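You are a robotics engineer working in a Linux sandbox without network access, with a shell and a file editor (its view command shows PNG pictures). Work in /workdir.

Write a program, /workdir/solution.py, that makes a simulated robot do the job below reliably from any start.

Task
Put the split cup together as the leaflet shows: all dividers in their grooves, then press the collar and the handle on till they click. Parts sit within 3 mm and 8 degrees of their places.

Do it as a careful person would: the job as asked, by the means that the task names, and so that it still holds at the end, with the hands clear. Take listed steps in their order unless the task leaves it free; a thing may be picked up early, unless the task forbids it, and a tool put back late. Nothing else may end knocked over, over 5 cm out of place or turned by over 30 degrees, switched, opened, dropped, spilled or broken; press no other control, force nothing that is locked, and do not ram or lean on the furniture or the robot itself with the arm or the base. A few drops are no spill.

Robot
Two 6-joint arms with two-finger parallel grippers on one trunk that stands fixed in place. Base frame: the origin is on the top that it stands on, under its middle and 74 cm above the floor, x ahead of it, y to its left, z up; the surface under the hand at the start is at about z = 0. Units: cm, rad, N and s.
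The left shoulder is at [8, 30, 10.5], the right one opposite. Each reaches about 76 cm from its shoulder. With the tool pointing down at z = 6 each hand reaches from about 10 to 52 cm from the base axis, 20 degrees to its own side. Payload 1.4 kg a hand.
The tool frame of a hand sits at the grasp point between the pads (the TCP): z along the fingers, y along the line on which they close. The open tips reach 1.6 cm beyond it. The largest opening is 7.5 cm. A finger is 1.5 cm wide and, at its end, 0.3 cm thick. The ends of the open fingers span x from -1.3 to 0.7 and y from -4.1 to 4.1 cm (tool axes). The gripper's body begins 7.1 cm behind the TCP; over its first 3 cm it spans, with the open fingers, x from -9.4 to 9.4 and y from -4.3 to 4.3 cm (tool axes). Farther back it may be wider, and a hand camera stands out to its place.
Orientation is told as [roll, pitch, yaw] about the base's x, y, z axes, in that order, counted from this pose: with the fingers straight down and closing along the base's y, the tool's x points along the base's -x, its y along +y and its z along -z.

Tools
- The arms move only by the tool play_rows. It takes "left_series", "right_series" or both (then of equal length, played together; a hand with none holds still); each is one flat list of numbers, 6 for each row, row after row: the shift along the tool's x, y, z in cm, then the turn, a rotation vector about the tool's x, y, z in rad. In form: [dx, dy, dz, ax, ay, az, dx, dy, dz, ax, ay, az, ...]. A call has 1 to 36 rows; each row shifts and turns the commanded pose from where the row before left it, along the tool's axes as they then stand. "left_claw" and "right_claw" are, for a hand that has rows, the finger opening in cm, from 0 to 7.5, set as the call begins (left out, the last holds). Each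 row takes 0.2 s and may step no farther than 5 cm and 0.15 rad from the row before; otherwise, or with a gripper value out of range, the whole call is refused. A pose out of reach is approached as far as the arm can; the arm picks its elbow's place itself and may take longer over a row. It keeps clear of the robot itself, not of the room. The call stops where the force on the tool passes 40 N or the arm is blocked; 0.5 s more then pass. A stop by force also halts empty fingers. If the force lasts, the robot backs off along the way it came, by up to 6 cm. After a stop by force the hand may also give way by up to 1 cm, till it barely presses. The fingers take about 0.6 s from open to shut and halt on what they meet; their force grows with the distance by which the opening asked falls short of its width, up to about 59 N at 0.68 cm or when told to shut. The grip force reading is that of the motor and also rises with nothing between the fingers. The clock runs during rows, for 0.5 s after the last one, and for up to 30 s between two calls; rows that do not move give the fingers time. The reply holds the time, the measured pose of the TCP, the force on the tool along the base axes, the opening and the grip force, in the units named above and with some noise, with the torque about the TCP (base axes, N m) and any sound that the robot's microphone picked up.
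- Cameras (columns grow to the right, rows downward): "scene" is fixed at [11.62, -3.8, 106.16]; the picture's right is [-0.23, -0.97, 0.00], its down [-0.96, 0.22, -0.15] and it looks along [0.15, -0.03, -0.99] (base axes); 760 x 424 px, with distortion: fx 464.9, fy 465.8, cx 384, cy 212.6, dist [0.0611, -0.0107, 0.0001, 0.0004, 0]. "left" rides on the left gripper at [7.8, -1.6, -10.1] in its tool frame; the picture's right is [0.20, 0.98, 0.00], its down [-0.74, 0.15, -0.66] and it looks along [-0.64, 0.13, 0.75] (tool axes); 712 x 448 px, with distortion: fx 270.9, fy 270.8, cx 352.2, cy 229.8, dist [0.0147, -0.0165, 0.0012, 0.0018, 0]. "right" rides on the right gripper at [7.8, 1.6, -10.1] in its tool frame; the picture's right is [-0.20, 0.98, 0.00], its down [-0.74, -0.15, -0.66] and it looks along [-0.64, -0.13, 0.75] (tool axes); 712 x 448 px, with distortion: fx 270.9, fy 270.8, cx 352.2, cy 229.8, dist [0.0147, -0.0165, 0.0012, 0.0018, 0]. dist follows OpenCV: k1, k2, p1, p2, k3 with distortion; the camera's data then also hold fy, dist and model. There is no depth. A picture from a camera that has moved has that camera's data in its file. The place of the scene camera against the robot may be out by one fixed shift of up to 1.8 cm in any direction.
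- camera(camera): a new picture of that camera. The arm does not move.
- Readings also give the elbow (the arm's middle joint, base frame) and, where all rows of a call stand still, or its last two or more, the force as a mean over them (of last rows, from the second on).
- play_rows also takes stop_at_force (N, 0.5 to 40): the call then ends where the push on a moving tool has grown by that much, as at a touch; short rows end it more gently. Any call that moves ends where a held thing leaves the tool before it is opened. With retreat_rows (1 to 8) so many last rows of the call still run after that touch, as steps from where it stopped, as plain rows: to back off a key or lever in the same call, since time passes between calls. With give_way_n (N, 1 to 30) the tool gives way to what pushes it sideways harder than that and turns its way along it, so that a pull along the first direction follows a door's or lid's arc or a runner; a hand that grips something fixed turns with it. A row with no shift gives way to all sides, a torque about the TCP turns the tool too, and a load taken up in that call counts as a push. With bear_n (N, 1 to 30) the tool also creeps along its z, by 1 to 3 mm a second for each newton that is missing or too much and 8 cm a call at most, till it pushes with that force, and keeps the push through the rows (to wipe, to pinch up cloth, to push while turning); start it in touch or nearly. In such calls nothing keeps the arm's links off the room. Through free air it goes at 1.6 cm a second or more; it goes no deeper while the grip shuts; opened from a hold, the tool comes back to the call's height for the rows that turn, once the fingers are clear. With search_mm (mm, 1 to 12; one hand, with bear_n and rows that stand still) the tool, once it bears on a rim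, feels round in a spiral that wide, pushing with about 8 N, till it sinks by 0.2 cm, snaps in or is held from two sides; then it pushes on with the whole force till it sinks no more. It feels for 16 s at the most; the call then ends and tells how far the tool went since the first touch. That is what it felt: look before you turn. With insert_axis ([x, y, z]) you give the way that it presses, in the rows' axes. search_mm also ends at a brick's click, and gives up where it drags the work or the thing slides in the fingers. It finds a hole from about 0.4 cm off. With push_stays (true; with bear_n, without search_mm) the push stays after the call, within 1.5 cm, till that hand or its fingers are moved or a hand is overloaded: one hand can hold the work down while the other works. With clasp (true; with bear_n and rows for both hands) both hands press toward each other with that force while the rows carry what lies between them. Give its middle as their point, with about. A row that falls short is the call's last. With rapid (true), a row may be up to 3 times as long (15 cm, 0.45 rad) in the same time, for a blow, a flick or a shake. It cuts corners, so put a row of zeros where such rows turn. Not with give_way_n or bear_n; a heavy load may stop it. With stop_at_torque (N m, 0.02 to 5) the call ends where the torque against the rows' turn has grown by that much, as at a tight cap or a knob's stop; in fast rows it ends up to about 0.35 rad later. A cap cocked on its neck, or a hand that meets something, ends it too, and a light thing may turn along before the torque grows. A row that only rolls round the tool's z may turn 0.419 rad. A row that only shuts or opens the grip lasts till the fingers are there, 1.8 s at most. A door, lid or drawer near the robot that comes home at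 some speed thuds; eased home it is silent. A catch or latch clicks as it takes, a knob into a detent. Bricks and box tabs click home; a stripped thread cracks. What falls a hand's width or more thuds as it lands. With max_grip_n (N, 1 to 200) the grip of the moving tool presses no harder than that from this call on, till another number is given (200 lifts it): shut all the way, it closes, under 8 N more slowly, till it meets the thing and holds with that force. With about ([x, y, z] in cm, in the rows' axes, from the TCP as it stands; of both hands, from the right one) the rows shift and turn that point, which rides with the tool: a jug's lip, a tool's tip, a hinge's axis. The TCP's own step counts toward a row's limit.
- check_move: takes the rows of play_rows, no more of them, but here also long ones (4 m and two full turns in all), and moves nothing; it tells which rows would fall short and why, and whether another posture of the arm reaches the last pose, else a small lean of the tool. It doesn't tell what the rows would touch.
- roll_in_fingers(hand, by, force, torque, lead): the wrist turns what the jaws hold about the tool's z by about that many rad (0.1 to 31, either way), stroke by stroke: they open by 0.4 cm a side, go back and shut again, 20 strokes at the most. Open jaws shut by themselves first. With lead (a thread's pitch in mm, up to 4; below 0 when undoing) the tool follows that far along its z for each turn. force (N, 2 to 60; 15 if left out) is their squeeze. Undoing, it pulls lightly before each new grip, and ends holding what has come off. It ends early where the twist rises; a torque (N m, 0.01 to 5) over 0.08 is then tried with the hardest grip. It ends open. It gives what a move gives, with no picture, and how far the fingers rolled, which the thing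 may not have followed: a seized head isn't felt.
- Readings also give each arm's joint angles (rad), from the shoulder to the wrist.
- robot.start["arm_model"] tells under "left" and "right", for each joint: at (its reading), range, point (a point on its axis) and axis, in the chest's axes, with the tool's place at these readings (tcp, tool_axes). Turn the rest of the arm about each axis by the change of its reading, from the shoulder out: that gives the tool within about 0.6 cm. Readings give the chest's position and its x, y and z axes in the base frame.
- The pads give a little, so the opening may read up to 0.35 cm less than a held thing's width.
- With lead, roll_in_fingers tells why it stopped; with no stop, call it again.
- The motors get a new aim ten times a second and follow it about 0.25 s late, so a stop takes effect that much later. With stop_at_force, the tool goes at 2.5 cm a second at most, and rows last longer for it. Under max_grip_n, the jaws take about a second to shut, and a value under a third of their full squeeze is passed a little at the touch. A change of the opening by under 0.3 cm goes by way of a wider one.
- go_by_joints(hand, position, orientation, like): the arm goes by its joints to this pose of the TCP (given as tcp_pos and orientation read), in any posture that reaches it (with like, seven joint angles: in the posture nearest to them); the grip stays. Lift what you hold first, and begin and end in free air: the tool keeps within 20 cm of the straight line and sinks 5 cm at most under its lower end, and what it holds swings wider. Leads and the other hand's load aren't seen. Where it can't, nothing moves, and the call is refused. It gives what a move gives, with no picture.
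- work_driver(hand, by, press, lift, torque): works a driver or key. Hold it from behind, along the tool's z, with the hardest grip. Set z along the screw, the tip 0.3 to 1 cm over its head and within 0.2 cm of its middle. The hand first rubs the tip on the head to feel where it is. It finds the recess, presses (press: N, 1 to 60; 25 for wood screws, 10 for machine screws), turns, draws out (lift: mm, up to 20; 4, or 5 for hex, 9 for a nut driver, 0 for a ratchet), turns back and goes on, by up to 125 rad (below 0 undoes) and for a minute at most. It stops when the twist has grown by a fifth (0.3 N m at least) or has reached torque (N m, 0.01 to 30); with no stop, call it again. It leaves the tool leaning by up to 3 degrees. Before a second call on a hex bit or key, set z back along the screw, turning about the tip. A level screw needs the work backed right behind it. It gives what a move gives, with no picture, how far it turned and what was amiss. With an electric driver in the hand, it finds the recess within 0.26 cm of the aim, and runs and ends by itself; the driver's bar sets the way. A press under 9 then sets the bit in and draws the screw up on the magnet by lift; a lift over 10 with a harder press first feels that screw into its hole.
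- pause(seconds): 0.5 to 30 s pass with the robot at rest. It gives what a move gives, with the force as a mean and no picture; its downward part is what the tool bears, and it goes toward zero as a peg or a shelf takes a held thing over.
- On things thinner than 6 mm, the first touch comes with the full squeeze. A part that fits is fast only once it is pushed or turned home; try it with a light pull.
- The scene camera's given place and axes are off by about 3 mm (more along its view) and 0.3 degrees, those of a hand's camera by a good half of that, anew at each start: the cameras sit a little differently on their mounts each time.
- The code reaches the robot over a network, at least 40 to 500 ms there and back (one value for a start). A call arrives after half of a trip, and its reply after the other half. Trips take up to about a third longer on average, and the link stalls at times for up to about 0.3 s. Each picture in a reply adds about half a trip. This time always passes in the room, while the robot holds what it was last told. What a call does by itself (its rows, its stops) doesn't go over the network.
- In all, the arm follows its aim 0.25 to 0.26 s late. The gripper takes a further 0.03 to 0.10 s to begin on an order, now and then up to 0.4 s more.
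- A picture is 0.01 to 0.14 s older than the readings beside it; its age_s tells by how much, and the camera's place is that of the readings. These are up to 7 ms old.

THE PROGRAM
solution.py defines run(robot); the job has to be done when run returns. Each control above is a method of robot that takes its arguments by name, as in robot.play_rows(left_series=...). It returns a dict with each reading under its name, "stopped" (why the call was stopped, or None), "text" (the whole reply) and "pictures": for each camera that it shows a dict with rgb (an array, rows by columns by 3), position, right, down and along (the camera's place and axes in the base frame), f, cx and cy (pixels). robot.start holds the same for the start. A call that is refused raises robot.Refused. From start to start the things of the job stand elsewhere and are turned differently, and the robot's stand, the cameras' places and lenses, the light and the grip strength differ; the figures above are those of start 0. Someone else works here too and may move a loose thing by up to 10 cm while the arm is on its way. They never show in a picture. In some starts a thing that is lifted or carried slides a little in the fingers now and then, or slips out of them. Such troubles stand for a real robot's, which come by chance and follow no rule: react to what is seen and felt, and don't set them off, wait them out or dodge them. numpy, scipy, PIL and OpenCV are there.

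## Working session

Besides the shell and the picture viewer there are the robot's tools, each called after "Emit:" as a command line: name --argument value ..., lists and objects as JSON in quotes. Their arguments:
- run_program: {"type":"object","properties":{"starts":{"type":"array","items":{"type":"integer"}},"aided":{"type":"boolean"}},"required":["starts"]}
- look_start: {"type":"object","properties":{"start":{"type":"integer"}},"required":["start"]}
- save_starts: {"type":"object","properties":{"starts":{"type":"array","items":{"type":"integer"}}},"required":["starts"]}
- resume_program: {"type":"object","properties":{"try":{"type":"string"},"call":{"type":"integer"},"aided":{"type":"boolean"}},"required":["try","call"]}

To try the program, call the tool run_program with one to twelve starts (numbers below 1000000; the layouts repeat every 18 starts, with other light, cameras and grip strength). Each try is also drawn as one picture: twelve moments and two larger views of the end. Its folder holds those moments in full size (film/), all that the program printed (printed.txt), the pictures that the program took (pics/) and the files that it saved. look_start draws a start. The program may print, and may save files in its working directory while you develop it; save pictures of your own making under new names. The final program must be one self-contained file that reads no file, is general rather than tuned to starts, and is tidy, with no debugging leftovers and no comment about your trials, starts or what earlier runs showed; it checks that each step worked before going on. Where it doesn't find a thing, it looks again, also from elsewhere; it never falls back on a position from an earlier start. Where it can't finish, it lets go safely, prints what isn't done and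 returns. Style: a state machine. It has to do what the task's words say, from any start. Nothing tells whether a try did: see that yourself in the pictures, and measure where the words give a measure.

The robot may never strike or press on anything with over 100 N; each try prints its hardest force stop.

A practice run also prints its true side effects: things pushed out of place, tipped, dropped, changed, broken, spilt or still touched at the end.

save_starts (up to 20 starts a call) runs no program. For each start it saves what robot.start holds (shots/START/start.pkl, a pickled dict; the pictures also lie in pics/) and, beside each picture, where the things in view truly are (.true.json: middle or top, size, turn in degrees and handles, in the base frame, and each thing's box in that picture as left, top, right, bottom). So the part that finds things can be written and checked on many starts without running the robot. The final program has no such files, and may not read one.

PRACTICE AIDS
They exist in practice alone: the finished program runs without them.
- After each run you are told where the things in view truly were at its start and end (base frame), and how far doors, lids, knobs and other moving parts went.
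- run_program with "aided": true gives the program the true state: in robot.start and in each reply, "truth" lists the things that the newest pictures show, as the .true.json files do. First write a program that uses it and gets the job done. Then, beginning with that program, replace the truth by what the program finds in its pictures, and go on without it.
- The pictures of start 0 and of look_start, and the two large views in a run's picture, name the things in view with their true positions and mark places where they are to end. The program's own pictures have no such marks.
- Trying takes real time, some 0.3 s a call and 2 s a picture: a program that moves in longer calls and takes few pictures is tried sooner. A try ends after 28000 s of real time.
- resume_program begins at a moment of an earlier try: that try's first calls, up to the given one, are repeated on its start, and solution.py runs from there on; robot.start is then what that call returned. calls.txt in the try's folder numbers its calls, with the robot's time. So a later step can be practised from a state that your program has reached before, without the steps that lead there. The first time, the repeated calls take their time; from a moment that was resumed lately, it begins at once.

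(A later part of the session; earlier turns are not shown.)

View /workdir/runs/002_start0/film.png

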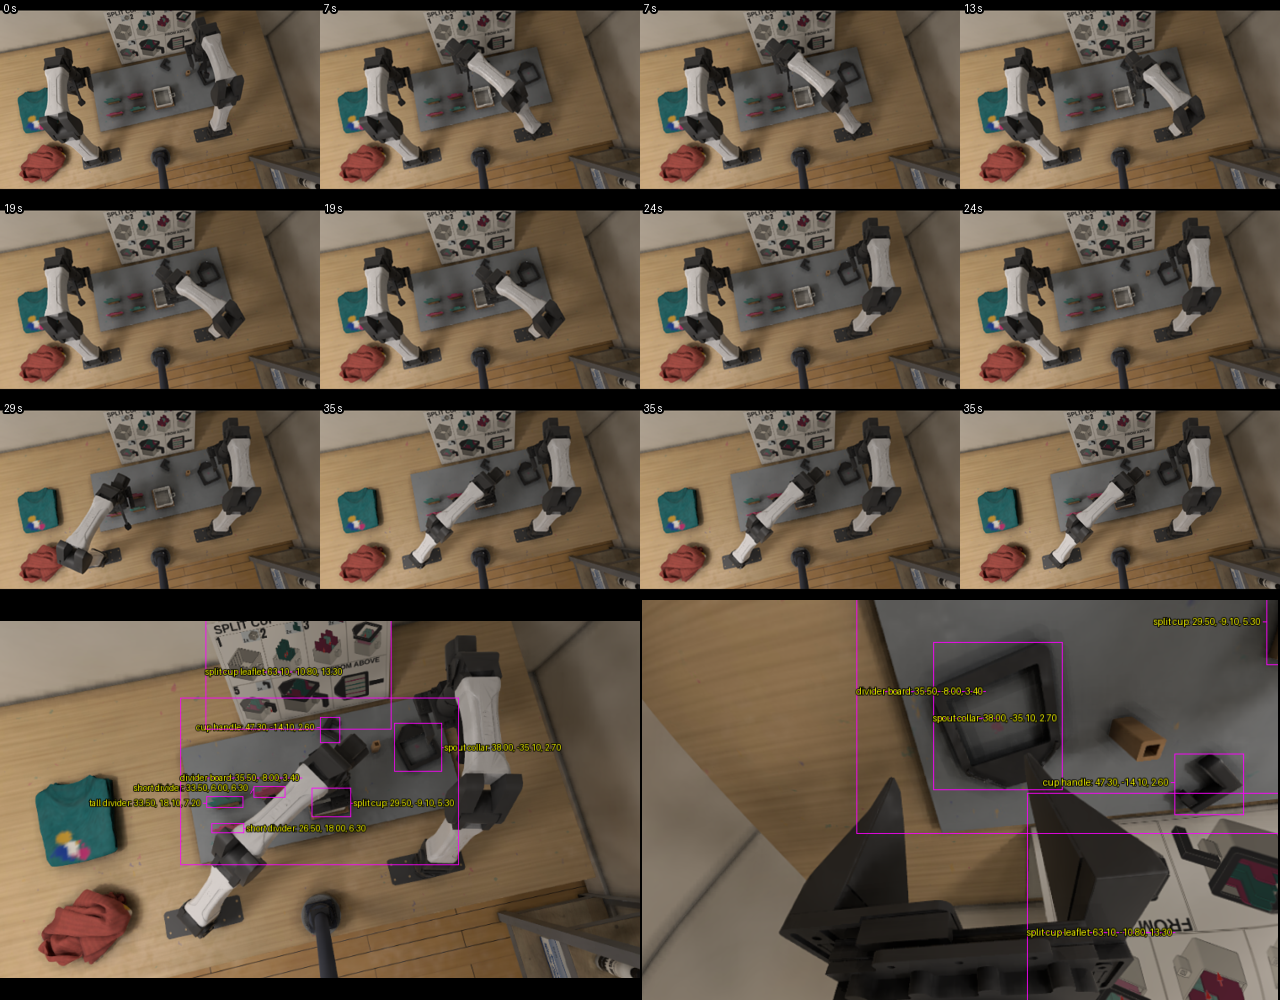

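```bash
cd /workdir/runs/002_start0; python3 -c "
import cv2,numpy as np
def m(names,out,rot=True):
    a=[cv2.imread(n+'.png') for n in names]
    a=[np.clip(255*(i/255.)**0.7,0,255).astype(np.uint8) for i in a]
    if rot: a=[i[::-1,::-1] for i in a]
    cv2.imwrite(out,np.vstack([np.hstack(a[2*j:2*j+2]) for j in range(len(a)//2)]))
m(['leaf1','leaf2','leaf3','leaf4'],'/tmp/a.png')
m(['cup1','cup3','cup4','cup5','div1','div3'],'/tmp/b.png')
"
```

```text
(no output)
```

View /tmp/a.png

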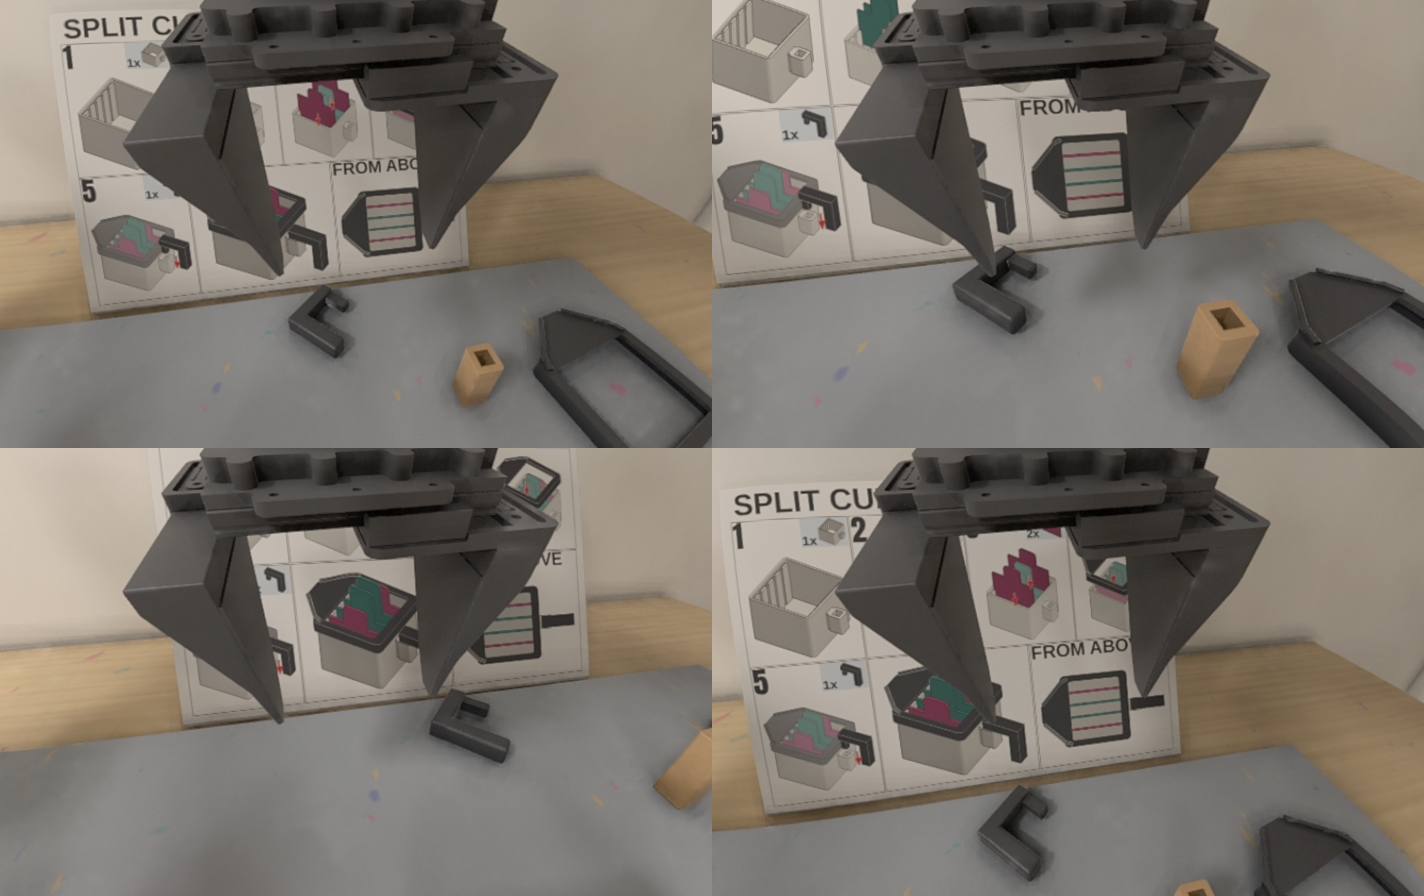

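View /tmp/b.png

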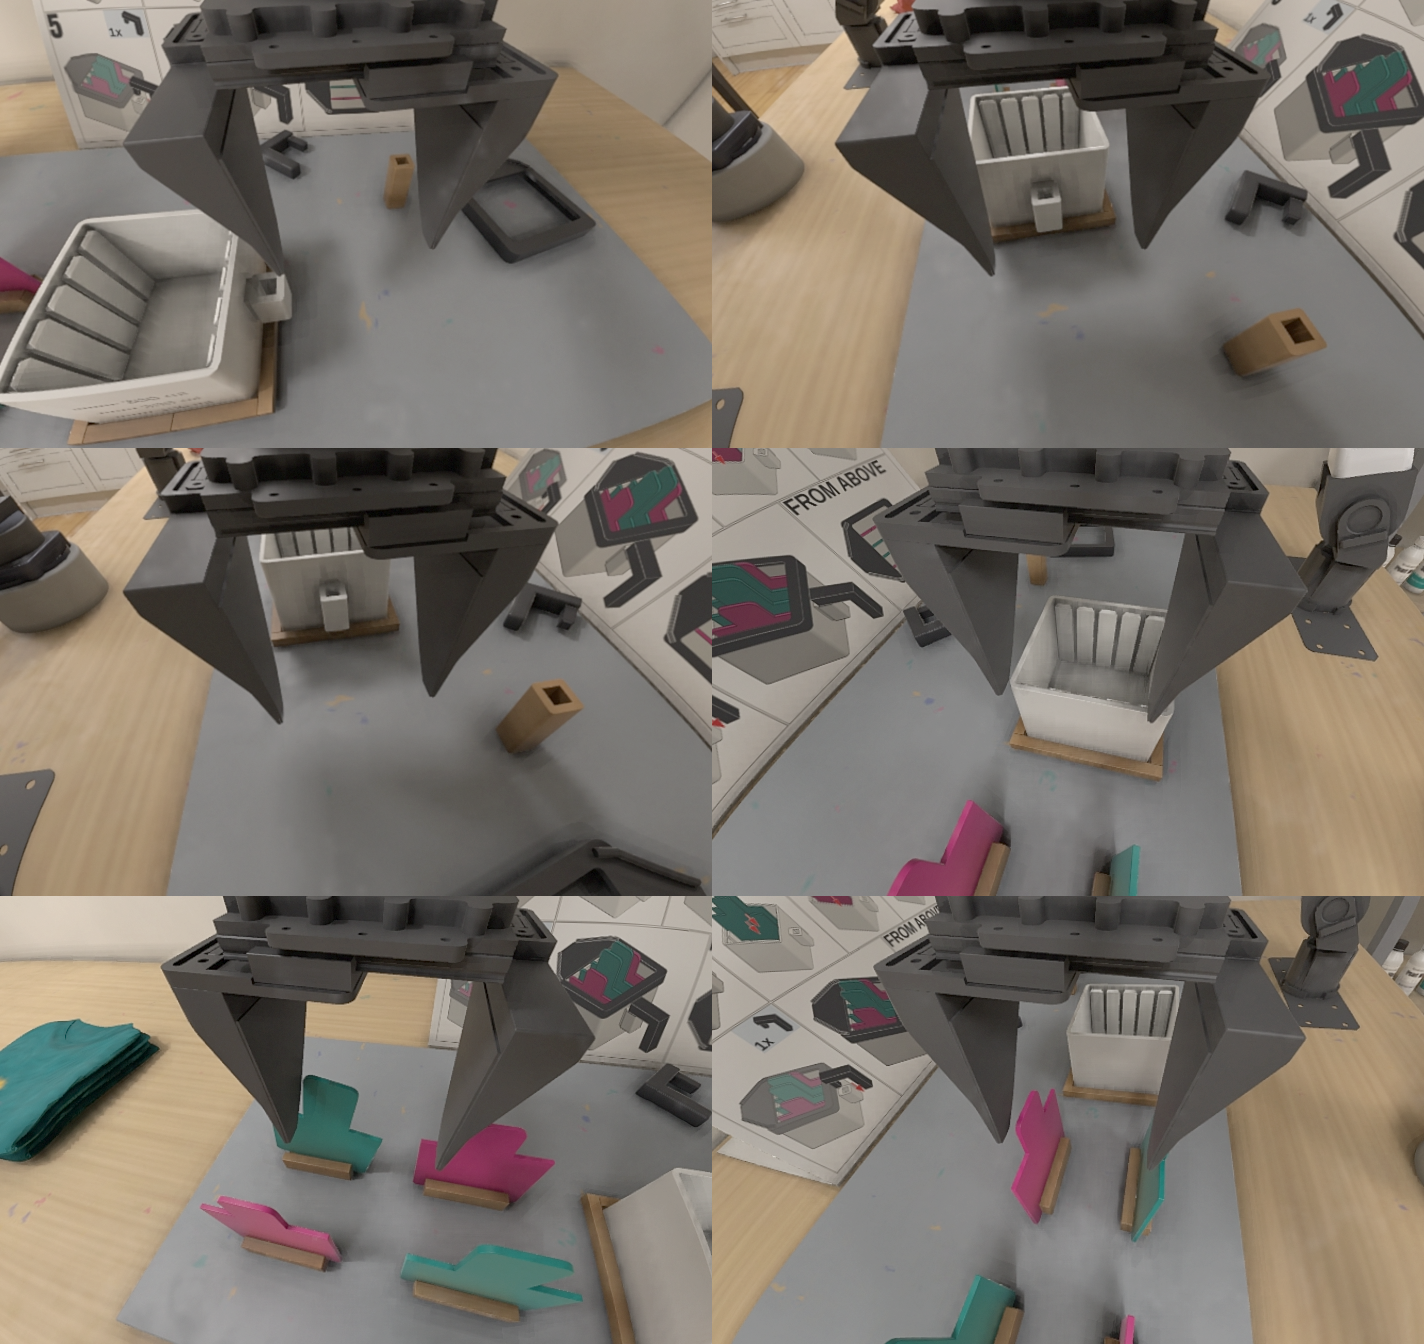

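```bash
cd /workdir && cat > dev/k0.py <<'EOF'
import pickle, numpy as np
from scipy.spatial.transform import Rotation as Rot
np.set_printoptions(precision=3, suppress=True, linewidth=160)
for s in [0,1,6,14]:
  d=pickle.load(open(f'shots/{s}/start.pkl','rb'))
  print(s,d['chest position'],d['chest axes'],d['left_tcp_pos'],d['right_tcp_pos'],d['left']['f'],d['left']['cx'],d['left']['cy'],d['left']['dist'],d['right']['f'],d['left']['rgb'].shape)
  for side in ['left','right']:
    m=d['arm_model'][side]
    # bring to zero config
    P=np.array(m['point'],float);A=np.array(m['axis'],float);at=np.array(m['at'])
    tcp=np.array(m['tcp'],float);Rt=np.array(m['tool_axes']).T
    ref=np.array([0,0,0,np.pi/2,np.pi/2,np.pi/2,0])
    for j in [0,1,3,4,5,6]:
        R=Rot.from_rotvec(A[j]/np.linalg.norm(A[j])*(ref[j]-at[j])).as_matrix()
        for k in range(j+1,7):
            P[k]=R@(P[k]-P[j])+P[j];A[k]=R@A[k]
        tcp=R@(tcp-P[j])+P[j];Rt=R@Rt
    if s<2: print(side,P[[0,1,3,4,5,6]].ravel(),'\n',A[[0,1,3,4,5,6]].ravel(),tcp,Rt.ravel())
    R=Rot.from_euler('xyz',d[side+'_orientation']).as_matrix()@np.diag([-1.,1,-1])
    c=d[side]
    print('  cam in tool',R.T@(c['position']-np.array(d[side+'_tcp_pos'])),(R.T@np.c_[c['right'],c['down'],c['along']]).T.ravel())
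EOF
python3 dev/k0.py; python3 -c "
import cv2,numpy as np,json
a=[]
for s in range(18):
    im=cv2.imread(f'shots/{s}/pics/000_scene.png')
    t=[t for t in json.load(open(f'shots/{s}/pics/000_scene.true.json'))['things'] if t['name']=='cup handle'][0]
    b=t['box'];cx,cy=(b[0]+b[2])//2,(b[1]+b[3])//2
    c=cv2.resize(im[cy-30:cy+30,cx-30:cx+30],(240,240),interpolation=cv2.INTER_CUBIC)
    c=np.clip(c*2.0,0,255).astype(np.uint8)
    cv2.putText(c,f'{s} {t[\"yaw\"]}',(3,15),0,0.5,(0,255,255))
    a.append(c)
cv2.imwrite('/tmp/a.png',np.vstack([np.hstack(a[6*j:6*j+6]) for j in range(3)]))
"
```

```text
Traceback (most recent call last):
  File "/workdir/dev/k0.py", line 6, in <module>
    print(s,d['chest position'],d['chest axes'],d['left_tcp_pos'],d['right_tcp_pos'],d['left']['f'],d['left']['cx'],d['left']['cy'],d['left']['dist'],d['right']['f'],d['left']['rgb'].shape)
                                                                                     ~^^^^^^^^
KeyError: 'left'
Traceback (most recent call last):
  File "<string>", line 7, in <module>
    b=t['box'];cx,cy=(b[0]+b[2])//2,(b[1]+b[3])//2
      ~^^^^^^^
KeyError: 'box'
```

View /tmp/a.png

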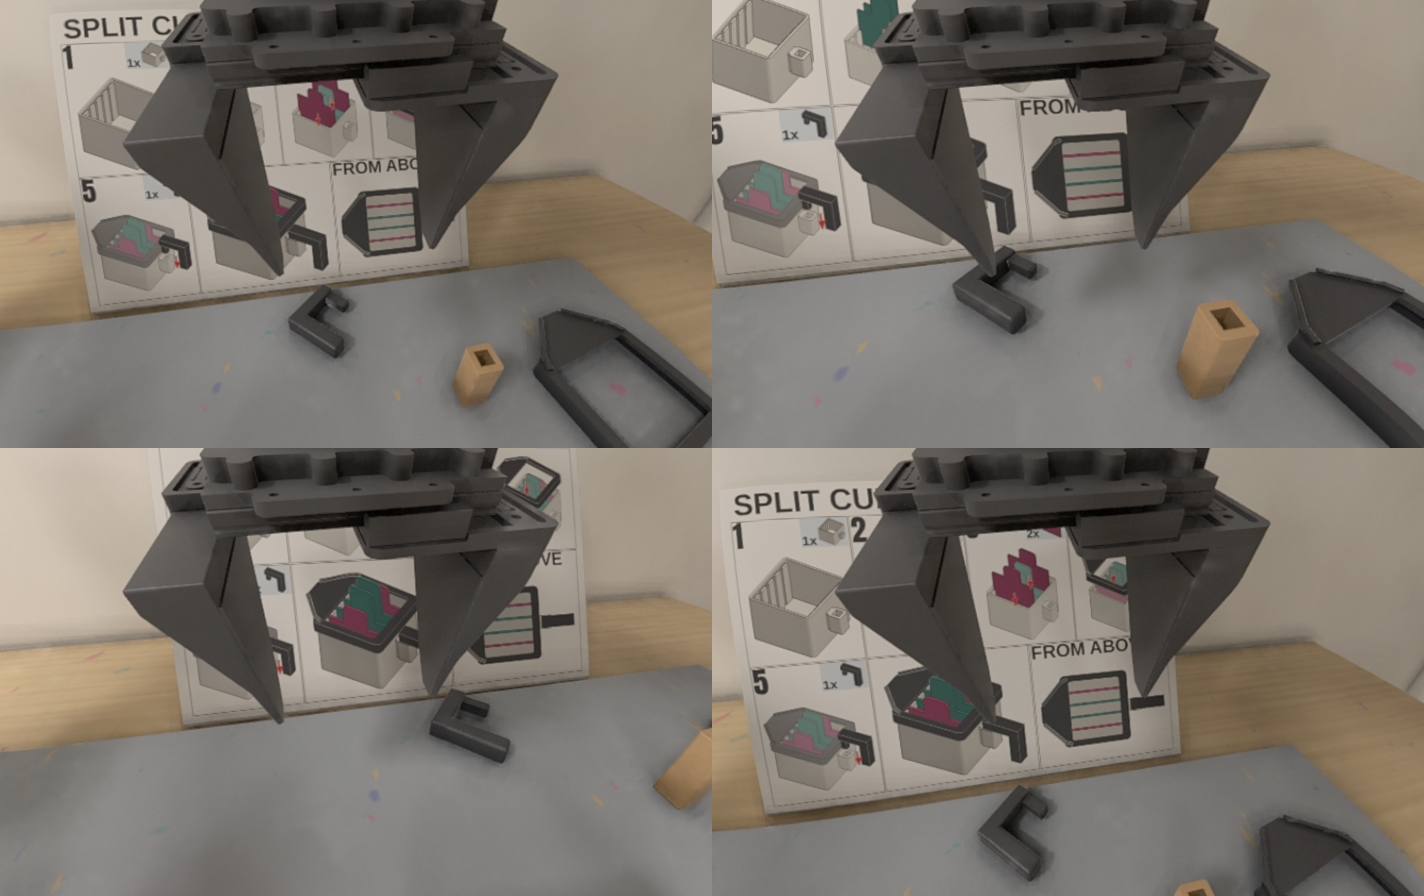

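```bash
cd /workdir && sed -i "s/d\['left'\]/d['pictures']['left']/g; s/d\['right'\]/d['pictures']['right']/g; s/c=d\[side\]/c=d['pictures'][side]/" dev/k0.py && python3 dev/k0.py; python3 -c "
import cv2,numpy as np,json
a=[]
for s in range(18):
    im=cv2.imread(f'shots/{s}/pics/000_scene.png')
    t=[t for t in json.load(open(f'shots/{s}/pics/000_scene.true.json'))['things'] if t['name']=='cup handle'][0]
    b=t.get('box',[100,100,120,120]);cx,cy=(b[0]+b[2])//2,(b[1]+b[3])//2
    c=cv2.resize(im[cy-25:cy+25,cx-25:cx+25],(180,180),interpolation=cv2.INTER_CUBIC)
    c=np.clip(c*2.0,0,255).astype(np.uint8)
    cv2.putText(c,f'{s} {t[\"yaw\"]}',(3,15),0,0.5,(0,255,255))
    a.append(c)
cv2.imwrite('/tmp/c.png',np.vstack([np.hstack(a[6*j:6*j+6]) for j in range(3)]))
"
```

```text
0 [-0.01, 0.0, 10.48] [[1.0, 0.0, 0.0], [0.0, 1.0, 0.0], [0.0, 0.0, 1.0]] [39.82, 29.68, 10.42] [39.78, -29.71, 11.77] 270.9 352.2 229.8 [ 0.015 -0.017  0.001  0.002  0.   ] 270.9 (448, 712, 3)
left [ 6.    30.    -4.09   8.    29.993  0.     7.997 29.996 26.407 32.494 29.999 32.405 36.449 30.004 25.006 32.502 30.004 21.474] 
 [ 0.  0. -1. -0.  1.  0. -0.  1.  0. -0.  1.  0.  1.  0.  0. -0. -0.  1.] [28.099 29.998  8.371] [-1. -0.  0. -0.  1.  0. -0.  0. -1.]
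  cam in tool [  7.771  -1.64  -10.004] [ 0.203  0.979 -0.004 -0.74   0.151 -0.655 -0.641  0.136  0.755]
right [  6.    -30.     -4.09    8.    -30.002   0.      8.001 -29.996  26.404  32.494 -29.999  32.407  36.454 -30.002  25.     32.504 -30.001  21.47 ] 
 [ 0.  0.  1. -0.  1.  0. -0.  1.  0. -0.  1.  0. -1.  0. -0.  0. -0. -1.] [ 28.096 -30.001   8.369] [-1. -0.  0. -0.  1. -0. -0. -0. -1.]
  cam in tool [  7.82    1.685 -10.056] [-0.204  0.979 -0.002 -0.74  -0.155 -0.655 -0.641 -0.132  0.756]
1 [0.01, 0.01, 10.5] [[1.0, 0.0, 0.0], [0.0, 1.0, 0.0], [0.0, 0.0, 1.0]] [39.85, 29.63, 11.18] [39.5, -29.68, 12.14] 270.9 352.2 229.8 [ 0.015 -0.017  0.001  0.002  0.   ] 270.9 (448, 712, 3)
left [ 6.    30.    -4.09   8.    29.994  0.     7.999 29.995 26.401 32.498 30.001 32.41  36.451 29.997 25.005 32.498 30.002 21.478] 
 [ 0.  0. -1.  0.  1.  0.  0.  1.  0.  0.  1.  0.  1. -0.  0. -0. -0.  1.] [28.099 29.998  8.381] [-1. -0.  0. -0.  1.  0. -0.  0. -1.]
  cam in tool [  7.769  -1.605 -10.003] [ 0.203  0.979 -0.    -0.739  0.154 -0.656 -0.642  0.133  0.755]
right [  6.    -30.     -4.09    8.    -30.002   0.      7.998 -29.993  26.404  32.502 -29.997  32.405  36.448 -29.999  25.01   32.499 -29.997  21.474] 
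 [ 0.  0.  1.  0.  1.  0.  0.  1.  0.  0.  1.  0. -1.  0. -0.  0.  0. -1.] [ 28.096 -29.999   8.37 ] [-1.  0.  0.  0.  1.  0. -0.  0. -1.]
  cam in tool [  7.806   1.678 -10.079] [-0.203  0.979  0.001 -0.74  -0.153 -0.655 -0.641 -0.134  0.756]
6 [0.01, -0.0, 10.51] [[1.0, 0.0, 0.0], [0.0, 1.0, 0.0], [0.0, 0.0, 1.0]] [39.73, 29.65, 11.02] [39.66, -29.67, 11.87] 270.9 352.2 229.8 [ 0.015 -0.017  0.001  0.002  0.   ] 270.9 (448, 712, 3)
  cam in tool [ 7.815 -1.575 -9.985] [ 0.203  0.979 -0.    -0.739  0.153 -0.657 -0.643  0.134  0.754]
  cam in tool [  7.719   1.72  -10.076] [-0.202  0.979  0.    -0.739 -0.152 -0.656 -0.642 -0.132  0.755]
14 [-0.02, -0.0, 10.48] [[1.0, 0.0, 0.0], [0.0, 1.0, 0.0], [0.0, 0.0, 1.0]] [39.74, 29.66, 10.69] [39.79, -29.62, 11.6] 270.9 352.2 229.8 [ 0.015 -0.017  0.001  0.002  0.   ] 270.9 (448, 712, 3)
  cam in tool [ 7.802 -1.61  -9.995] [ 0.203  0.979 -0.    -0.739  0.153 -0.656 -0.643  0.133  0.754]
  cam in tool [  7.737   1.7   -10.052] [-0.202  0.979 -0.    -0.739 -0.152 -0.656 -0.643 -0.133  0.754]
```

View /tmp/c.png

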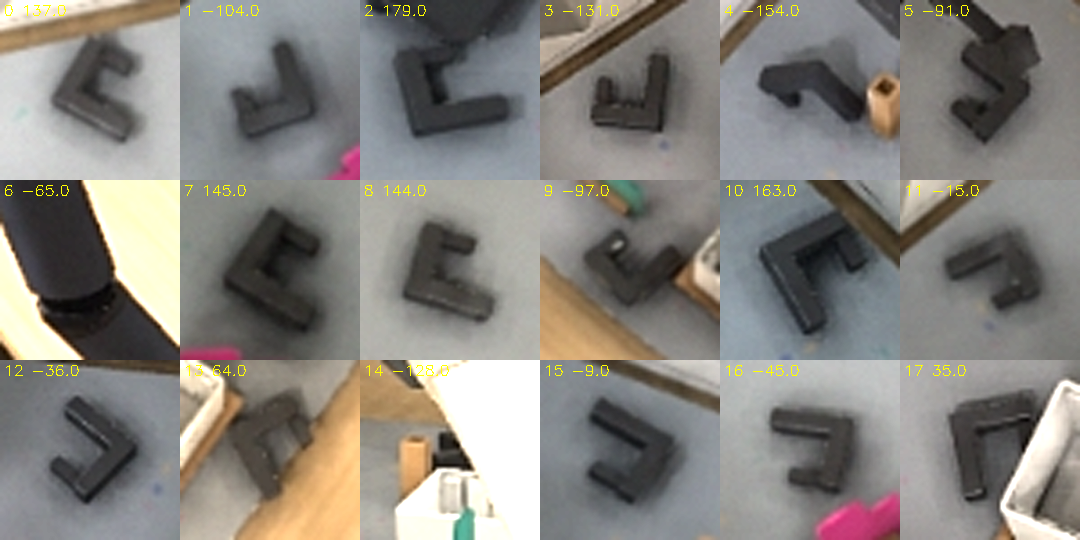

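```bash
cd /workdir && cat > dev/base.py <<'EOF'
import numpy as np, cv2, pickle
from scipy.spatial.transform import Rotation as Rot
np.set_printoptions(precision=3, suppress=True, linewidth=170)
R0 = np.diag([-1.0, 1.0, -1.0])
def rpy(o):
    return Rot.from_euler('xyz', o).as_matrix() @ R0
def pose(p=(0,0,0), R=np.eye(3)):
    T = np.eye(4); T[:3, :3] = R; T[:3, 3] = p; return T
def rot(v): return cv2.Rodrigues(np.asarray(v,float))[0]
def rx(a): return rot([a,0,0])
def ry(a): return rot([0,a,0])
def rz(a): return rot([0,0,a])
inv=np.linalg.inv
LO=np.array([-2.58,-1.536,0.035-np.pi/2,-1.536-np.pi/2,-1.536,-2.059]);HI=np.array([2.58,2.059,3.054-np.pi/2,1.536-np.pi/2,1.536,2.059])
def fk(q,sy):
    T=pose([6,30*sy,10.5],rz(q[0]))@pose([2,0,0],ry(q[1]))@pose([0,0,26.4],ry(q[2]))@pose([24.5,0,6],ry(q[3]))@pose([0,0,-7.4],rx(q[4]))@pose(R=rz(q[5]))
    return T@pose([-4.4,0,-16.63],R0)
def ik(T,sy):
    W=T[:3,3]-4.4*T[:3,0]-16.63*T[:3,2]-[6,30*sy,10.5]
    q0=np.arctan2(W[1],W[0])
    M=rz(-q0)@T[:3,:3]@R0
    q4=np.arcsin(np.clip(-M[1,2],-1,1)); s=np.arctan2(M[0,2],M[2,2]); q5=np.arctan2(M[1,0],M[1,1])
    r=np.hypot(W[0],W[1])-2+7.4*np.sin(s); h=W[2]+7.4*np.cos(s)
    a,b=26.4,np.hypot(24.5,6); d=np.hypot(r,h)
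    if d>a+b-0.01 or d<3: return None
    q1=np.arctan2(r,h)-np.arccos((a*a+d*d-b*b)/(2*a*d))
    q2=np.pi-np.arccos((a*a+b*b-d*d)/(2*a*b))-np.arctan2(24.5,6)
    return np.array([q0,q1,q2,s-q1-q2,q4,q5])
def margin(T,sy):
    q=ik(T,sy)
    return -9 if q is None else min((q-LO).min(),(HI-q).min())
def tool(az,tilt,roll=0):
    "fingers lean by tilt toward azimuth az"
    return rz(az)@ry(-tilt)@rz(roll)@R0
class Arm:
    def __init__(s, robot, side):
        s.r, s.side = robot, side
        s.sy = 1 if side=='left' else -1
        s.last = robot.start
        s.cmd = s.read()
        s.log=[]
    def read(s):
        return pose(s.last[s.side + '_tcp_pos'], rpy(s.last[s.side + '_orientation']))
    def q(s):
        j=np.array(s.last[s.side+'_joint angles'])
        return np.array([-s.sy*j[0],j[1],j[3]-np.pi/2,j[4]-np.pi/2,s.sy*(j[5]-np.pi/2),s.sy*j[6]])
    def play(s,path,claw=None,**kw):
        rows=[];a=s.cmd
        for b in path:
            D=inv(a)@b; rows.append(list(D[:3,3])+list(Rot.from_matrix(D[:3,:3]).as_rotvec())); a=b
        for i in range(0, len(rows), 36):
            a = {s.side + '_series': [float(x) for r in rows[i:i + 36] for x in r]}
            if claw is not None: a[s.side + '_claw'] = claw
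            s.last = s.r.play_rows(**a, **kw)
            if s.last['stopped'] or 'reach' in s.last['text']: print('!!',s.last['stopped'],[l for l in s.last['text'].split('\n') if 'reach' in l])
        s.cmd=path[-1].copy()
        return s.last
    def line(s,T,hold=0,step=3.0,turn=0.12,**kw):
        a=s.cmd; rv=Rot.from_matrix(a[:3,:3].T@T[:3,:3]).as_rotvec()
        n=max(1,int(np.ceil(max(np.linalg.norm(T[:3,3]-a[:3,3])/step,np.linalg.norm(rv)/turn))))
        path=[pose(a[:3,3]+(T[:3,3]-a[:3,3])*k/n,a[:3,:3]@rot(rv*k/n)) for k in range(1,n+1)]
        m=min(margin(p,s.sy) for p in path)
        if m<0.02: print('margin',m)
        return s.play(path+[T]*hold,**kw)
    def joint(s,T,hold=0,**kw):
        a,b=ik(s.cmd,s.sy),ik(T,s.sy)
        assert margin(T,s.sy)>0,(T,b)
        for n in range(1,200):
            path=[fk(a+(b-a)*k/n,s.sy) for k in range(n+1)]
            if all(np.linalg.norm(u[:3,3]-v[:3,3])<4 and Rot.from_matrix(u[:3,:3].T@v[:3,:3]).magnitude()<0.14 for u,v in zip(path,path[1:])): break
        return s.play(path[1:]+[T]*hold,**kw)
    def shot(s,name):
        c=s.r.camera(camera=s.side); s.last=c
        s.log.append((name,c,s.cmd.copy()))
        cv2.imwrite(name+'.png',c['pictures'][s.side]['rgb'][:,:,::-1])
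        return c
EOF
cat > dev/k1.py <<'EOF'
from base import *
class F: start=pickle.load(open('../shots/0/start.pkl','rb'))
for side in ['left','right']:
    a=Arm(F,side); print(a.q(),ik(a.read(),a.sy),np.abs(fk(a.q(),a.sy)-a.read()).max())
log=pickle.load(open('../runs/002_start0/log.pkl','rb'))
a=Arm(F,'left');a.last=log[-2][1];print(a.q(),ik(a.read(),a.sy))
a=Arm(F,'right');a.last=log[7][1];print(a.q(),ik(a.read(),a.sy))
print('left dividers: tilt, margins at pick z10 / lifted z22 and at cup z=20,z=11')
for yb in [2,-3,-8,-13]:
  for t in [10,20,30,40,50,60,75]:
    R=tool(-np.pi/2,np.radians(t))
    pts=[(26.5,yb+14),(33.5,yb+14),(26.5,yb+26),(33.5,yb+26)]
    print(yb,t,np.array([margin(pose([x,y,z],R),1) for x,y in pts for z in (10,22)]).round(2),np.array([margin(pose([29.5,yb-.3,z],R),1) for z in (21,10)]).round(2),ik(pose([29.5,yb,19],R),1))
EOF
cd dev; python3 k1.py
```

```text
[-0.007  0.449 -0.211 -0.22  -0.005  0.007] [-0.006  0.448 -0.21  -0.219 -0.005  0.006] 0.03170563469817189
[ 0.007  0.464 -0.286 -0.145  0.004 -0.009] [ 0.006  0.465 -0.286 -0.144  0.004 -0.008] 0.04925997728630094Traceback (most recent call last):
  File "/workdir/dev/k1.py", line 6, in <module>
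    a=Arm(F,'left');a.last=log[-2][1];print(a.q(),ik(a.read(),a.sy))
                                            ~~~^^
  File "/workdir/dev/base.py", line 45, in q
    j=np.array(s.last[s.side+'_joint angles'])
               ~~~~~~^^^^^^^^^^^^^^^^^^^^^^^^
KeyError: 'left_joint angles'
```

```bash
cd /workdir/dev; python3 -c "
import pickle
log=pickle.load(open('../runs/002_start0/log.pkl','rb'));print(log[0][1].keys(),log[0][1]['text'])"; sed -i '/^a=Arm(F/d' k1.py; python3 k1.py
```

```text
dict_keys(['stopped', 'text', 'taken', 'truth', 'pictures']) taken
[-0.007  0.449 -0.211 -0.22  -0.005  0.007] [-0.006  0.448 -0.21  -0.219 -0.005  0.006] 0.03170563469817189
[ 0.007  0.464 -0.286 -0.145  0.004 -0.009] [ 0.006  0.465 -0.286 -0.144  0.004 -0.008] 0.04925997728630094
left dividers: tilt, margins at pick z10 / lifted z22 and at cup z=20,z=11
2 10 [ 0.4  -0.08  0.38 -0.13  0.29 -0.17  0.32 -0.17] [-0.14  0.37] [-0.897  0.434 -0.56  -0.011 -0.109 -0.666]
2 20 [ 0.48 -0.    0.45 -0.05  0.27 -0.2   0.31 -0.18] [0.08 0.54] [-0.844  0.281 -0.339 -0.208 -0.229 -0.696]
2 30 [ 0.54  0.07  0.51  0.02  0.22 -0.25  0.27 -0.22] [0.27 0.72] [-0.785  0.148 -0.142 -0.394 -0.361 -0.714]
2 40 [ 0.58  0.11  0.56  0.08  0.15 -0.33  0.2  -0.28] [0.47 0.91] [-0.722  0.032  0.043 -0.581 -0.504 -0.716]
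2 50 [ 0.61  0.14  0.6   0.12 -0.05 -0.44  0.07 -0.38] [0.67 0.89] [-0.656 -0.069  0.222 -0.781 -0.652 -0.696]
2 60 [ 0.5   0.13  0.49  0.14 -0.29 -0.57 -0.15 -0.51] [0.74 0.74] [-0.592 -0.154  0.4   -1.014 -0.802 -0.639]
2 75 [ 0.23 -0.02  0.23  0.04 -0.69 -0.79 -0.58 -0.78] [0.54 0.54] [-0.508 -0.241  0.681 -1.507 -1.005 -0.435]
-3 10 [ 0.42 -0.07  0.37 -0.15  0.34 -0.13  0.35 -0.14] [-9.   0.3] [-0.972  0.688 -0.969  0.137 -0.098 -0.592]
-3 20 [ 0.54  0.05  0.49 -0.02  0.36 -0.11  0.37 -0.12] [0.   0.51] [-0.929  0.457 -0.583 -0.157 -0.206 -0.612]
-3 30 [ 0.64  0.17  0.59  0.1   0.35 -0.12  0.37 -0.11] [0.27 0.73] [-0.881  0.291 -0.314 -0.396 -0.324 -0.62 ]
-3 40 [ 0.75  0.28  0.69  0.21  0.32 -0.15  0.35 -0.13] [0.51 0.95] [-0.83   0.154 -0.084 -0.624 -0.449 -0.611]
-3 50 [ 0.75  0.38  0.72  0.32  0.24 -0.23  0.3  -0.18] [0.75 0.96] [-0.777  0.04   0.127 -0.862 -0.578 -0.579]
-3 60 [ 0.57  0.5   0.54  0.44  0.02 -0.36  0.13 -0.29] [0.84 0.84] [-0.724 -0.053  0.328 -1.129 -0.706 -0.514]
-3 75 [ 0.29  0.29  0.26  0.26 -0.49 -0.65 -0.35 -0.58] [0.67 0.63] [-0.656 -0.137  0.622 -1.642 -0.872 -0.325]
-8 10 [ 0.42 -0.08  0.35 -0.22  0.39 -0.09  0.37 -0.13] [-9.    0.16] None
-8 20 [ 0.57  0.08  0.5  -0.02  0.45 -0.03  0.43 -0.06] [-9.    0.44] [-0.998  0.73  -1.033  0.006 -0.186 -0.545]
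-8 30 [ 0.72  0.24  0.64  0.15  0.49  0.02  0.47 -0.01] [0.2 0.7] [-0.959  0.468 -0.56  -0.349 -0.291 -0.546]
-8 40 [0.87 0.39 0.79 0.31 0.51 0.04 0.5  0.02] [0.5  0.95] [-0.917  0.301 -0.261 -0.628 -0.402 -0.531]
-8 50 [0.78 0.56 0.79 0.48 0.51 0.03 0.51 0.03] [0.79 1.03] [-0.874  0.171 -0.01  -0.901 -0.514 -0.493]
-8 60 [ 0.64  0.69  0.62  0.62  0.46 -0.02  0.47  0.01] [0.92 0.92] [-0.832  0.071  0.215 -1.194 -0.623 -0.427]
-8 75 [ 0.41  0.45  0.37  0.37 -0.02 -0.29  0.1  -0.2 ] [0.78 0.75] [-0.776 -0.011  0.52  -1.715 -0.76  -0.258]
-13 10 [ 0.39 -0.16  0.3  -9.    0.42 -0.07  0.38 -0.14] [-9 -9] None
-13 20 [ 0.58  0.07  0.49 -0.09  0.51  0.04  0.47 -0.03] [-9.   0.3] None
-13 30 [0.76 0.27 0.67 0.15 0.6  0.13 0.56 0.07] [-9.    0.63] [-1.023  0.738 -1.002 -0.193 -0.264 -0.486]
-13 40 [0.95 0.47 0.86 0.37 0.69 0.22 0.64 0.16] [0.44 0.92] [-0.988  0.479 -0.507 -0.583 -0.361 -0.467]
-13 50 [0.85 0.68 0.86 0.59 0.73 0.29 0.7  0.24] [0.78 1.08] [-0.953  0.322 -0.194 -0.899 -0.46  -0.428]
-13 60 [0.69 0.8  0.7  0.7  0.53 0.36 0.51 0.32] [0.99 0.99] [-0.919  0.211  0.062 -1.216 -0.553 -0.364]
-13 75 [0.45 0.61 0.5  0.5  0.25 0.25 0.24 0.24] [0.87 0.87] [-0.874  0.126  0.383 -1.744 -0.669 -0.213]
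```

```bash
cd /workdir && sed -i "s/c=s.r.camera(camera=s.side); s.last=c/c=s.r.camera(camera=s.side)/; s/s.log.append((name,c,s.cmd.copy()))/s.log.append((name,c['pictures'][s.side],s.cmd.copy(),s.read(),s.last[s.side+'_opening']))/" dev/base.py && cat dev/base.py > solution.py && cat >> solution.py <<'EOF'
def run(robot):
    L, R = Arm(robot, 'left'), Arm(robot, 'right')
    d=np.radians
    def shot(a, p, Rm, name, how='joint'):
        T=pose(p,Rm)
        if margin(T,a.sy)<0.04: print('skip',name,margin(T,a.sy)); return
        getattr(a,how)(T, hold=2); a.shot(name)
        print(name, ik(T,a.sy), a.q()-ik(T,a.sy))
    R.line(pose([38,-30,16],tool(0,d(20))))
    L.line(pose([38,30,16],tool(0,d(20))))
    # cup by right
    shot(R,[32,-12,16],tool(d(45),d(10)),'cup_a')
    shot(R,[29.5,-5,13],tool(d(90),d(5)),'cup_b')
    shot(R,[29.5,-9,12],tool(d(90),d(0)),'cup_c')
    shot(R,[29.5,-12.5,12],tool(d(90),d(0)),'cup_d')
    shot(R,[33,-9,12],tool(d(0),d(0)),'cup_e')
    shot(R,[30,-13,12],tool(d(0),d(0)),'cup_f')
    shot(R,[35,-13,11],tool(d(0),d(-10)),'cup_g')
    shot(R,[32,-13,12],tool(d(-45),d(0)),'cup_h')
    shot(R,[29,-13,12],tool(d(-80),d(0)),'cup_i')
    shot(R,[29.5,-3,11.5],tool(d(90),d(-12)),'cup_j')
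    shot(R,[29.5,-16,13],tool(d(90),d(10)),'cup_k')
    shot(R,[29.5,-18,8],tool(d(90),d(10)),'cup_l')
    # handle (28.1,-26.8)
    for i,az in enumerate([90,45,0,-45,-90]):
        shot(R,[28.1+2*np.cos(d(az)),-26.8+2*np.sin(d(az)),7],tool(d(az),0),f'han_{i}')
    shot(R,[31,-26.8,6],tool(0,d(-15)),'han_5')
    shot(R,[34,-27,13],tool(0,0),'han_6')
    # collar (44.1,-14)
    shot(R,[44,-14,10],tool(d(20),d(5)),'col_0')
    shot(R,[47,-13,7],tool(d(20),d(0)),'col_1')
    shot(R,[45,-11,7],tool(d(70),d(0)),'col_2')
    shot(R,[43,-11,7],tool(d(115),d(0)),'col_3')
    shot(R,[46,-15,9],tool(d(-30),d(0)),'col_4')
    shot(R,[44,-17,9],tool(d(-80),d(0)),'col_5')
    R.line(pose([40,-17,16],tool(d(-30),d(15))))
    shot(R,[30,-14,18],tool(d(90),d(45)),'pre')
    # dividers by left
    shot(L,[30,18,17],tool(0,d(15)),'div_a')
    shot(L,[26.5,18,16],tool(0,d(10)),'div_b')
    shot(L,[23,18,15],tool(0,d(20)),'div_c')
    shot(L,[23,6,15],tool(0,d(20)),'div_d')
    shot(L,[27,6,16.5],tool(0,d(15)),'div_e')
    shot(L,[30,12,17],tool(d(-45),d(15)),'div_f')
    shot(L,[30,10,18],tool(d(-90),d(25)),'div_g')
    shot(L,[30,2,20],tool(d(-60),d(35)),'grip_l')
    R.shot('grip_r')
    shot(L,[32,0,20],tool(d(0),d(35)),'grip_l2')
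    R.shot('grip_r2')
    L.line(L.cmd,claw=0,hold=4); L.shot('grip_l3'); R.shot('grip_r3')
    L.line(L.cmd,claw=3,hold=4); L.shot('grip_l4')
    # deadband test
    shot(L,[32,15,20],tool(d(-20),d(35)),'x')
    shot(R,[29.5,-12,16],tool(d(90),d(25)),'y')
    q0=ik(R.cmd,-1); out=[]
    for k in list(range(1,9))+list(range(7,-9,-1))+list(range(-7,1)):
        q=q0+k*np.array([.003,.003,-.003,.006,.006,.006]); R.play([fk(q,-1)])
        print(k,(ik(R.read(),-1)-q0)*1000,R.last['right_wrist_force'],R.last['right_ft_torque'])
    pickle.dump(L.log+R.log, open('log.pkl', 'wb'))
EOF
```

```text
(no output)
```

Emit:
run_program --starts '[8]'

```text
start 8: the program ran to its end; ended at 128 s after 110 calls; force stops 0; side effects: none; picture: runs/003_start8/film.png
truly, at the start (base frame, cm): tall divider middle [26.5, 6.0, 7.2], turned -90.0 degrees; tall divider middle [33.5, 18.0, 7.2], turned -90.0 degrees; short divider middle [26.5, 18.0, 6.3], turned -90.0 degrees; short divider middle [33.5, 6.0, 6.3], turned -90.0 degrees; spout collar middle [44.1, -14.0, 2.7], turned 17.0 degrees; cup handle middle [28.1, -26.8, 2.6], turned 144.0 degrees; split cup middle [29.5, -9.1, 5.3], turned -90.0 degrees; divider board middle [35.5, -8.0, 3.4], turned -90.0 degrees; folded teal painting shirt middle [38.0, 56.5, 3.1], turned -89.0 degrees; folded teal painting shirt middle [39.0, 56.9, 1.0], turned -91.0 degrees; split cup leaflet middle [63.0, -8.0, 13.3], turned -90.0 degrees; red long-sleeved shirt middle [11.2, 57.4, 2.5]
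truly, at the end (base frame, cm): tall divider middle [26.5, 6.0, 7.2], turned -90.0 degrees; tall divider middle [33.5, 18.0, 7.2], turned -90.0 degrees; short divider middle [26.5, 18.0, 6.3], turned -90.0 degrees; short divider middle [33.5, 6.0, 6.3], turned -90.0 degrees; spout collar middle [44.1, -14.0, 2.7], turned 17.0 degrees; cup handle middle [28.1, -26.8, 2.6], turned 144.0 degrees; split cup middle [29.5, -9.1, 5.3], turned -90.0 degrees; divider board middle [35.5, -8.0, 3.4], turned -90.0 degrees; split cup leaflet middle [63.0, -8.0, 13.3], turned -90.0 degrees; folded teal painting shirt middle [38.0, 56.5, 3.1], turned -89.0 degrees
.01]
5 [  9.428  12.502 -12.882  26.916  31.683  31.517] [-0.4, -1.4, -0.4] [-0.03, -0.02, 0.0]
6 [ 12.75   14.93  -16.584  36.654  35.45   38.08 ] [-1.0, -1.9, -1.0] [0.01, -0.06, -0.02]
7 [ 17.923  15.746 -17.161  38.893  39.395  37.168] [-0.3, -1.5, -2.1] [-0.01, -0.05, 0.02]
8 [ 22.275  19.894 -19.998  46.798  44.516  46.792] [-0.8, -2.0, -1.4] [0.02, 0.02, -0.02]
7 [ 20.317  22.323 -24.313  49.834  42.821  47.117] [-0.4, -0.3, -1.0] [0.03, 0.01, 0.05]
6 [ 17.547  21.8   -24.17   45.27   38.849  43.114] [-0.8, -0.5, -0.9] [-0.04, -0.01, 0.02]
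5 [ 17.7    19.804 -21.288  35.9    31.823  30.58 ] [0.7, 0.1, 0.6] [0.02, 0.05, 0.03]
4 [ 15.356  19.134 -20.695  33.998  29.411  30.094] [0.4, 0.5, 1.1] [-0.01, 0.01, 0.02]
3 [  9.422  10.6   -10.808  20.002  22.941  22.539] [4.2, 2.7, 3.9] [-0.06, 0.11, -0.02]
2 [  7.441  10.438 -11.713  19.317  18.431  13.673] [0.7, 0.3, 1.1] [0.0, 0.05, 0.01]
1 [  2.167   8.38  -11.033  13.41   12.587  11.202] [4.4, 2.8, 3.9] [-0.04, 0.08, 0.12]
0 [ 0.385  3.023 -4.654  4.445  6.312  2.667] [-0.9, -0.4, -0.3] [0.01, 0.07, 0.02]
-1 [-3.011 -0.321 -0.911 -1.199  0.439 -4.297] [1.8, 0.7, 2.1] [0.03, 0.02, 0.02]
-2 [-5.727  0.857 -2.568 -1.728 -6.356 -3.992] [0.8, 0.7, 0.4] [-0.02, 0.05, 0.04]
-3 [ -7.045  -0.533  -1.097  -4.537 -13.169 -13.711] [-0.1, 1.6, -0.7] [-0.02, -0.01, 0.03]
-4 [ -9.617 -11.061   6.451 -20.086 -18.438 -20.525] [1.1, 1.4, 1.0] [-0.03, 0.05, 0.0]
-5 [-12.427 -15.769  12.047 -26.962 -25.282 -28.097] [-0.2, 1.6, 0.2] [-0.01, 0.05, 0.04]
-6 [-15.001 -14.375  10.462 -28.597 -31.764 -33.5  ] [1.2, 0.2, 0.4] [0.0, 0.05, 0.04]
-7 [-16.571 -15.069  12.235 -35.044 -38.439 -41.922] [0.2, 0.8, 0.8] [-0.01, 0.02, 0.06]
-8 [-20.646 -19.057  16.529 -41.298 -44.286 -48.249] [1.0, 0.9, 0.6] [0.02, 0.04, 0.06]
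-7 [-19.558 -18.723  16.11  -39.967 -43.173 -44.298] [0.8, -0.3, 0.0] [-0.01, 0.01, -0.04]
-6 [-16.776 -18.603  16.364 -39.951 -42.828 -43.067] [0.6, 0.2, 1.0] [0.0, -0.03, 0.01]
-5 [-15.771 -17.504  14.816 -32.639 -35.035 -34.59 ] [-1.1, 0.1, -0.5] [-0.03, -0.05, -0.04]
-4 [-14.862 -17.288  14.596 -27.349 -29.837 -28.274] [-1.5, -0.6, -1.2] [-0.04, -0.01, 0.0]
-3 [ -9.749 -12.495  11.68  -21.099 -24.034 -22.048] [0.1, -1.3, -1.2] [-0.01, 0.0, -0.03]
-2 [ -5.235 -10.016   6.413 -12.663 -20.097 -18.8  ] [-1.0, -1.0, -0.8] [-0.02, 0.02, -0.03]
-1 [ -2.719  -5.018   3.83   -7.642 -14.923 -10.376] [1.3, -0.4, 0.9] [-0.01, -0.01, -0.04]
0 [-0.144 -2.136  0.02   1.651 -9.276 -1.646] [-1.3, -1.1, -1.2] [0.02, -0.04, -0.03]
```

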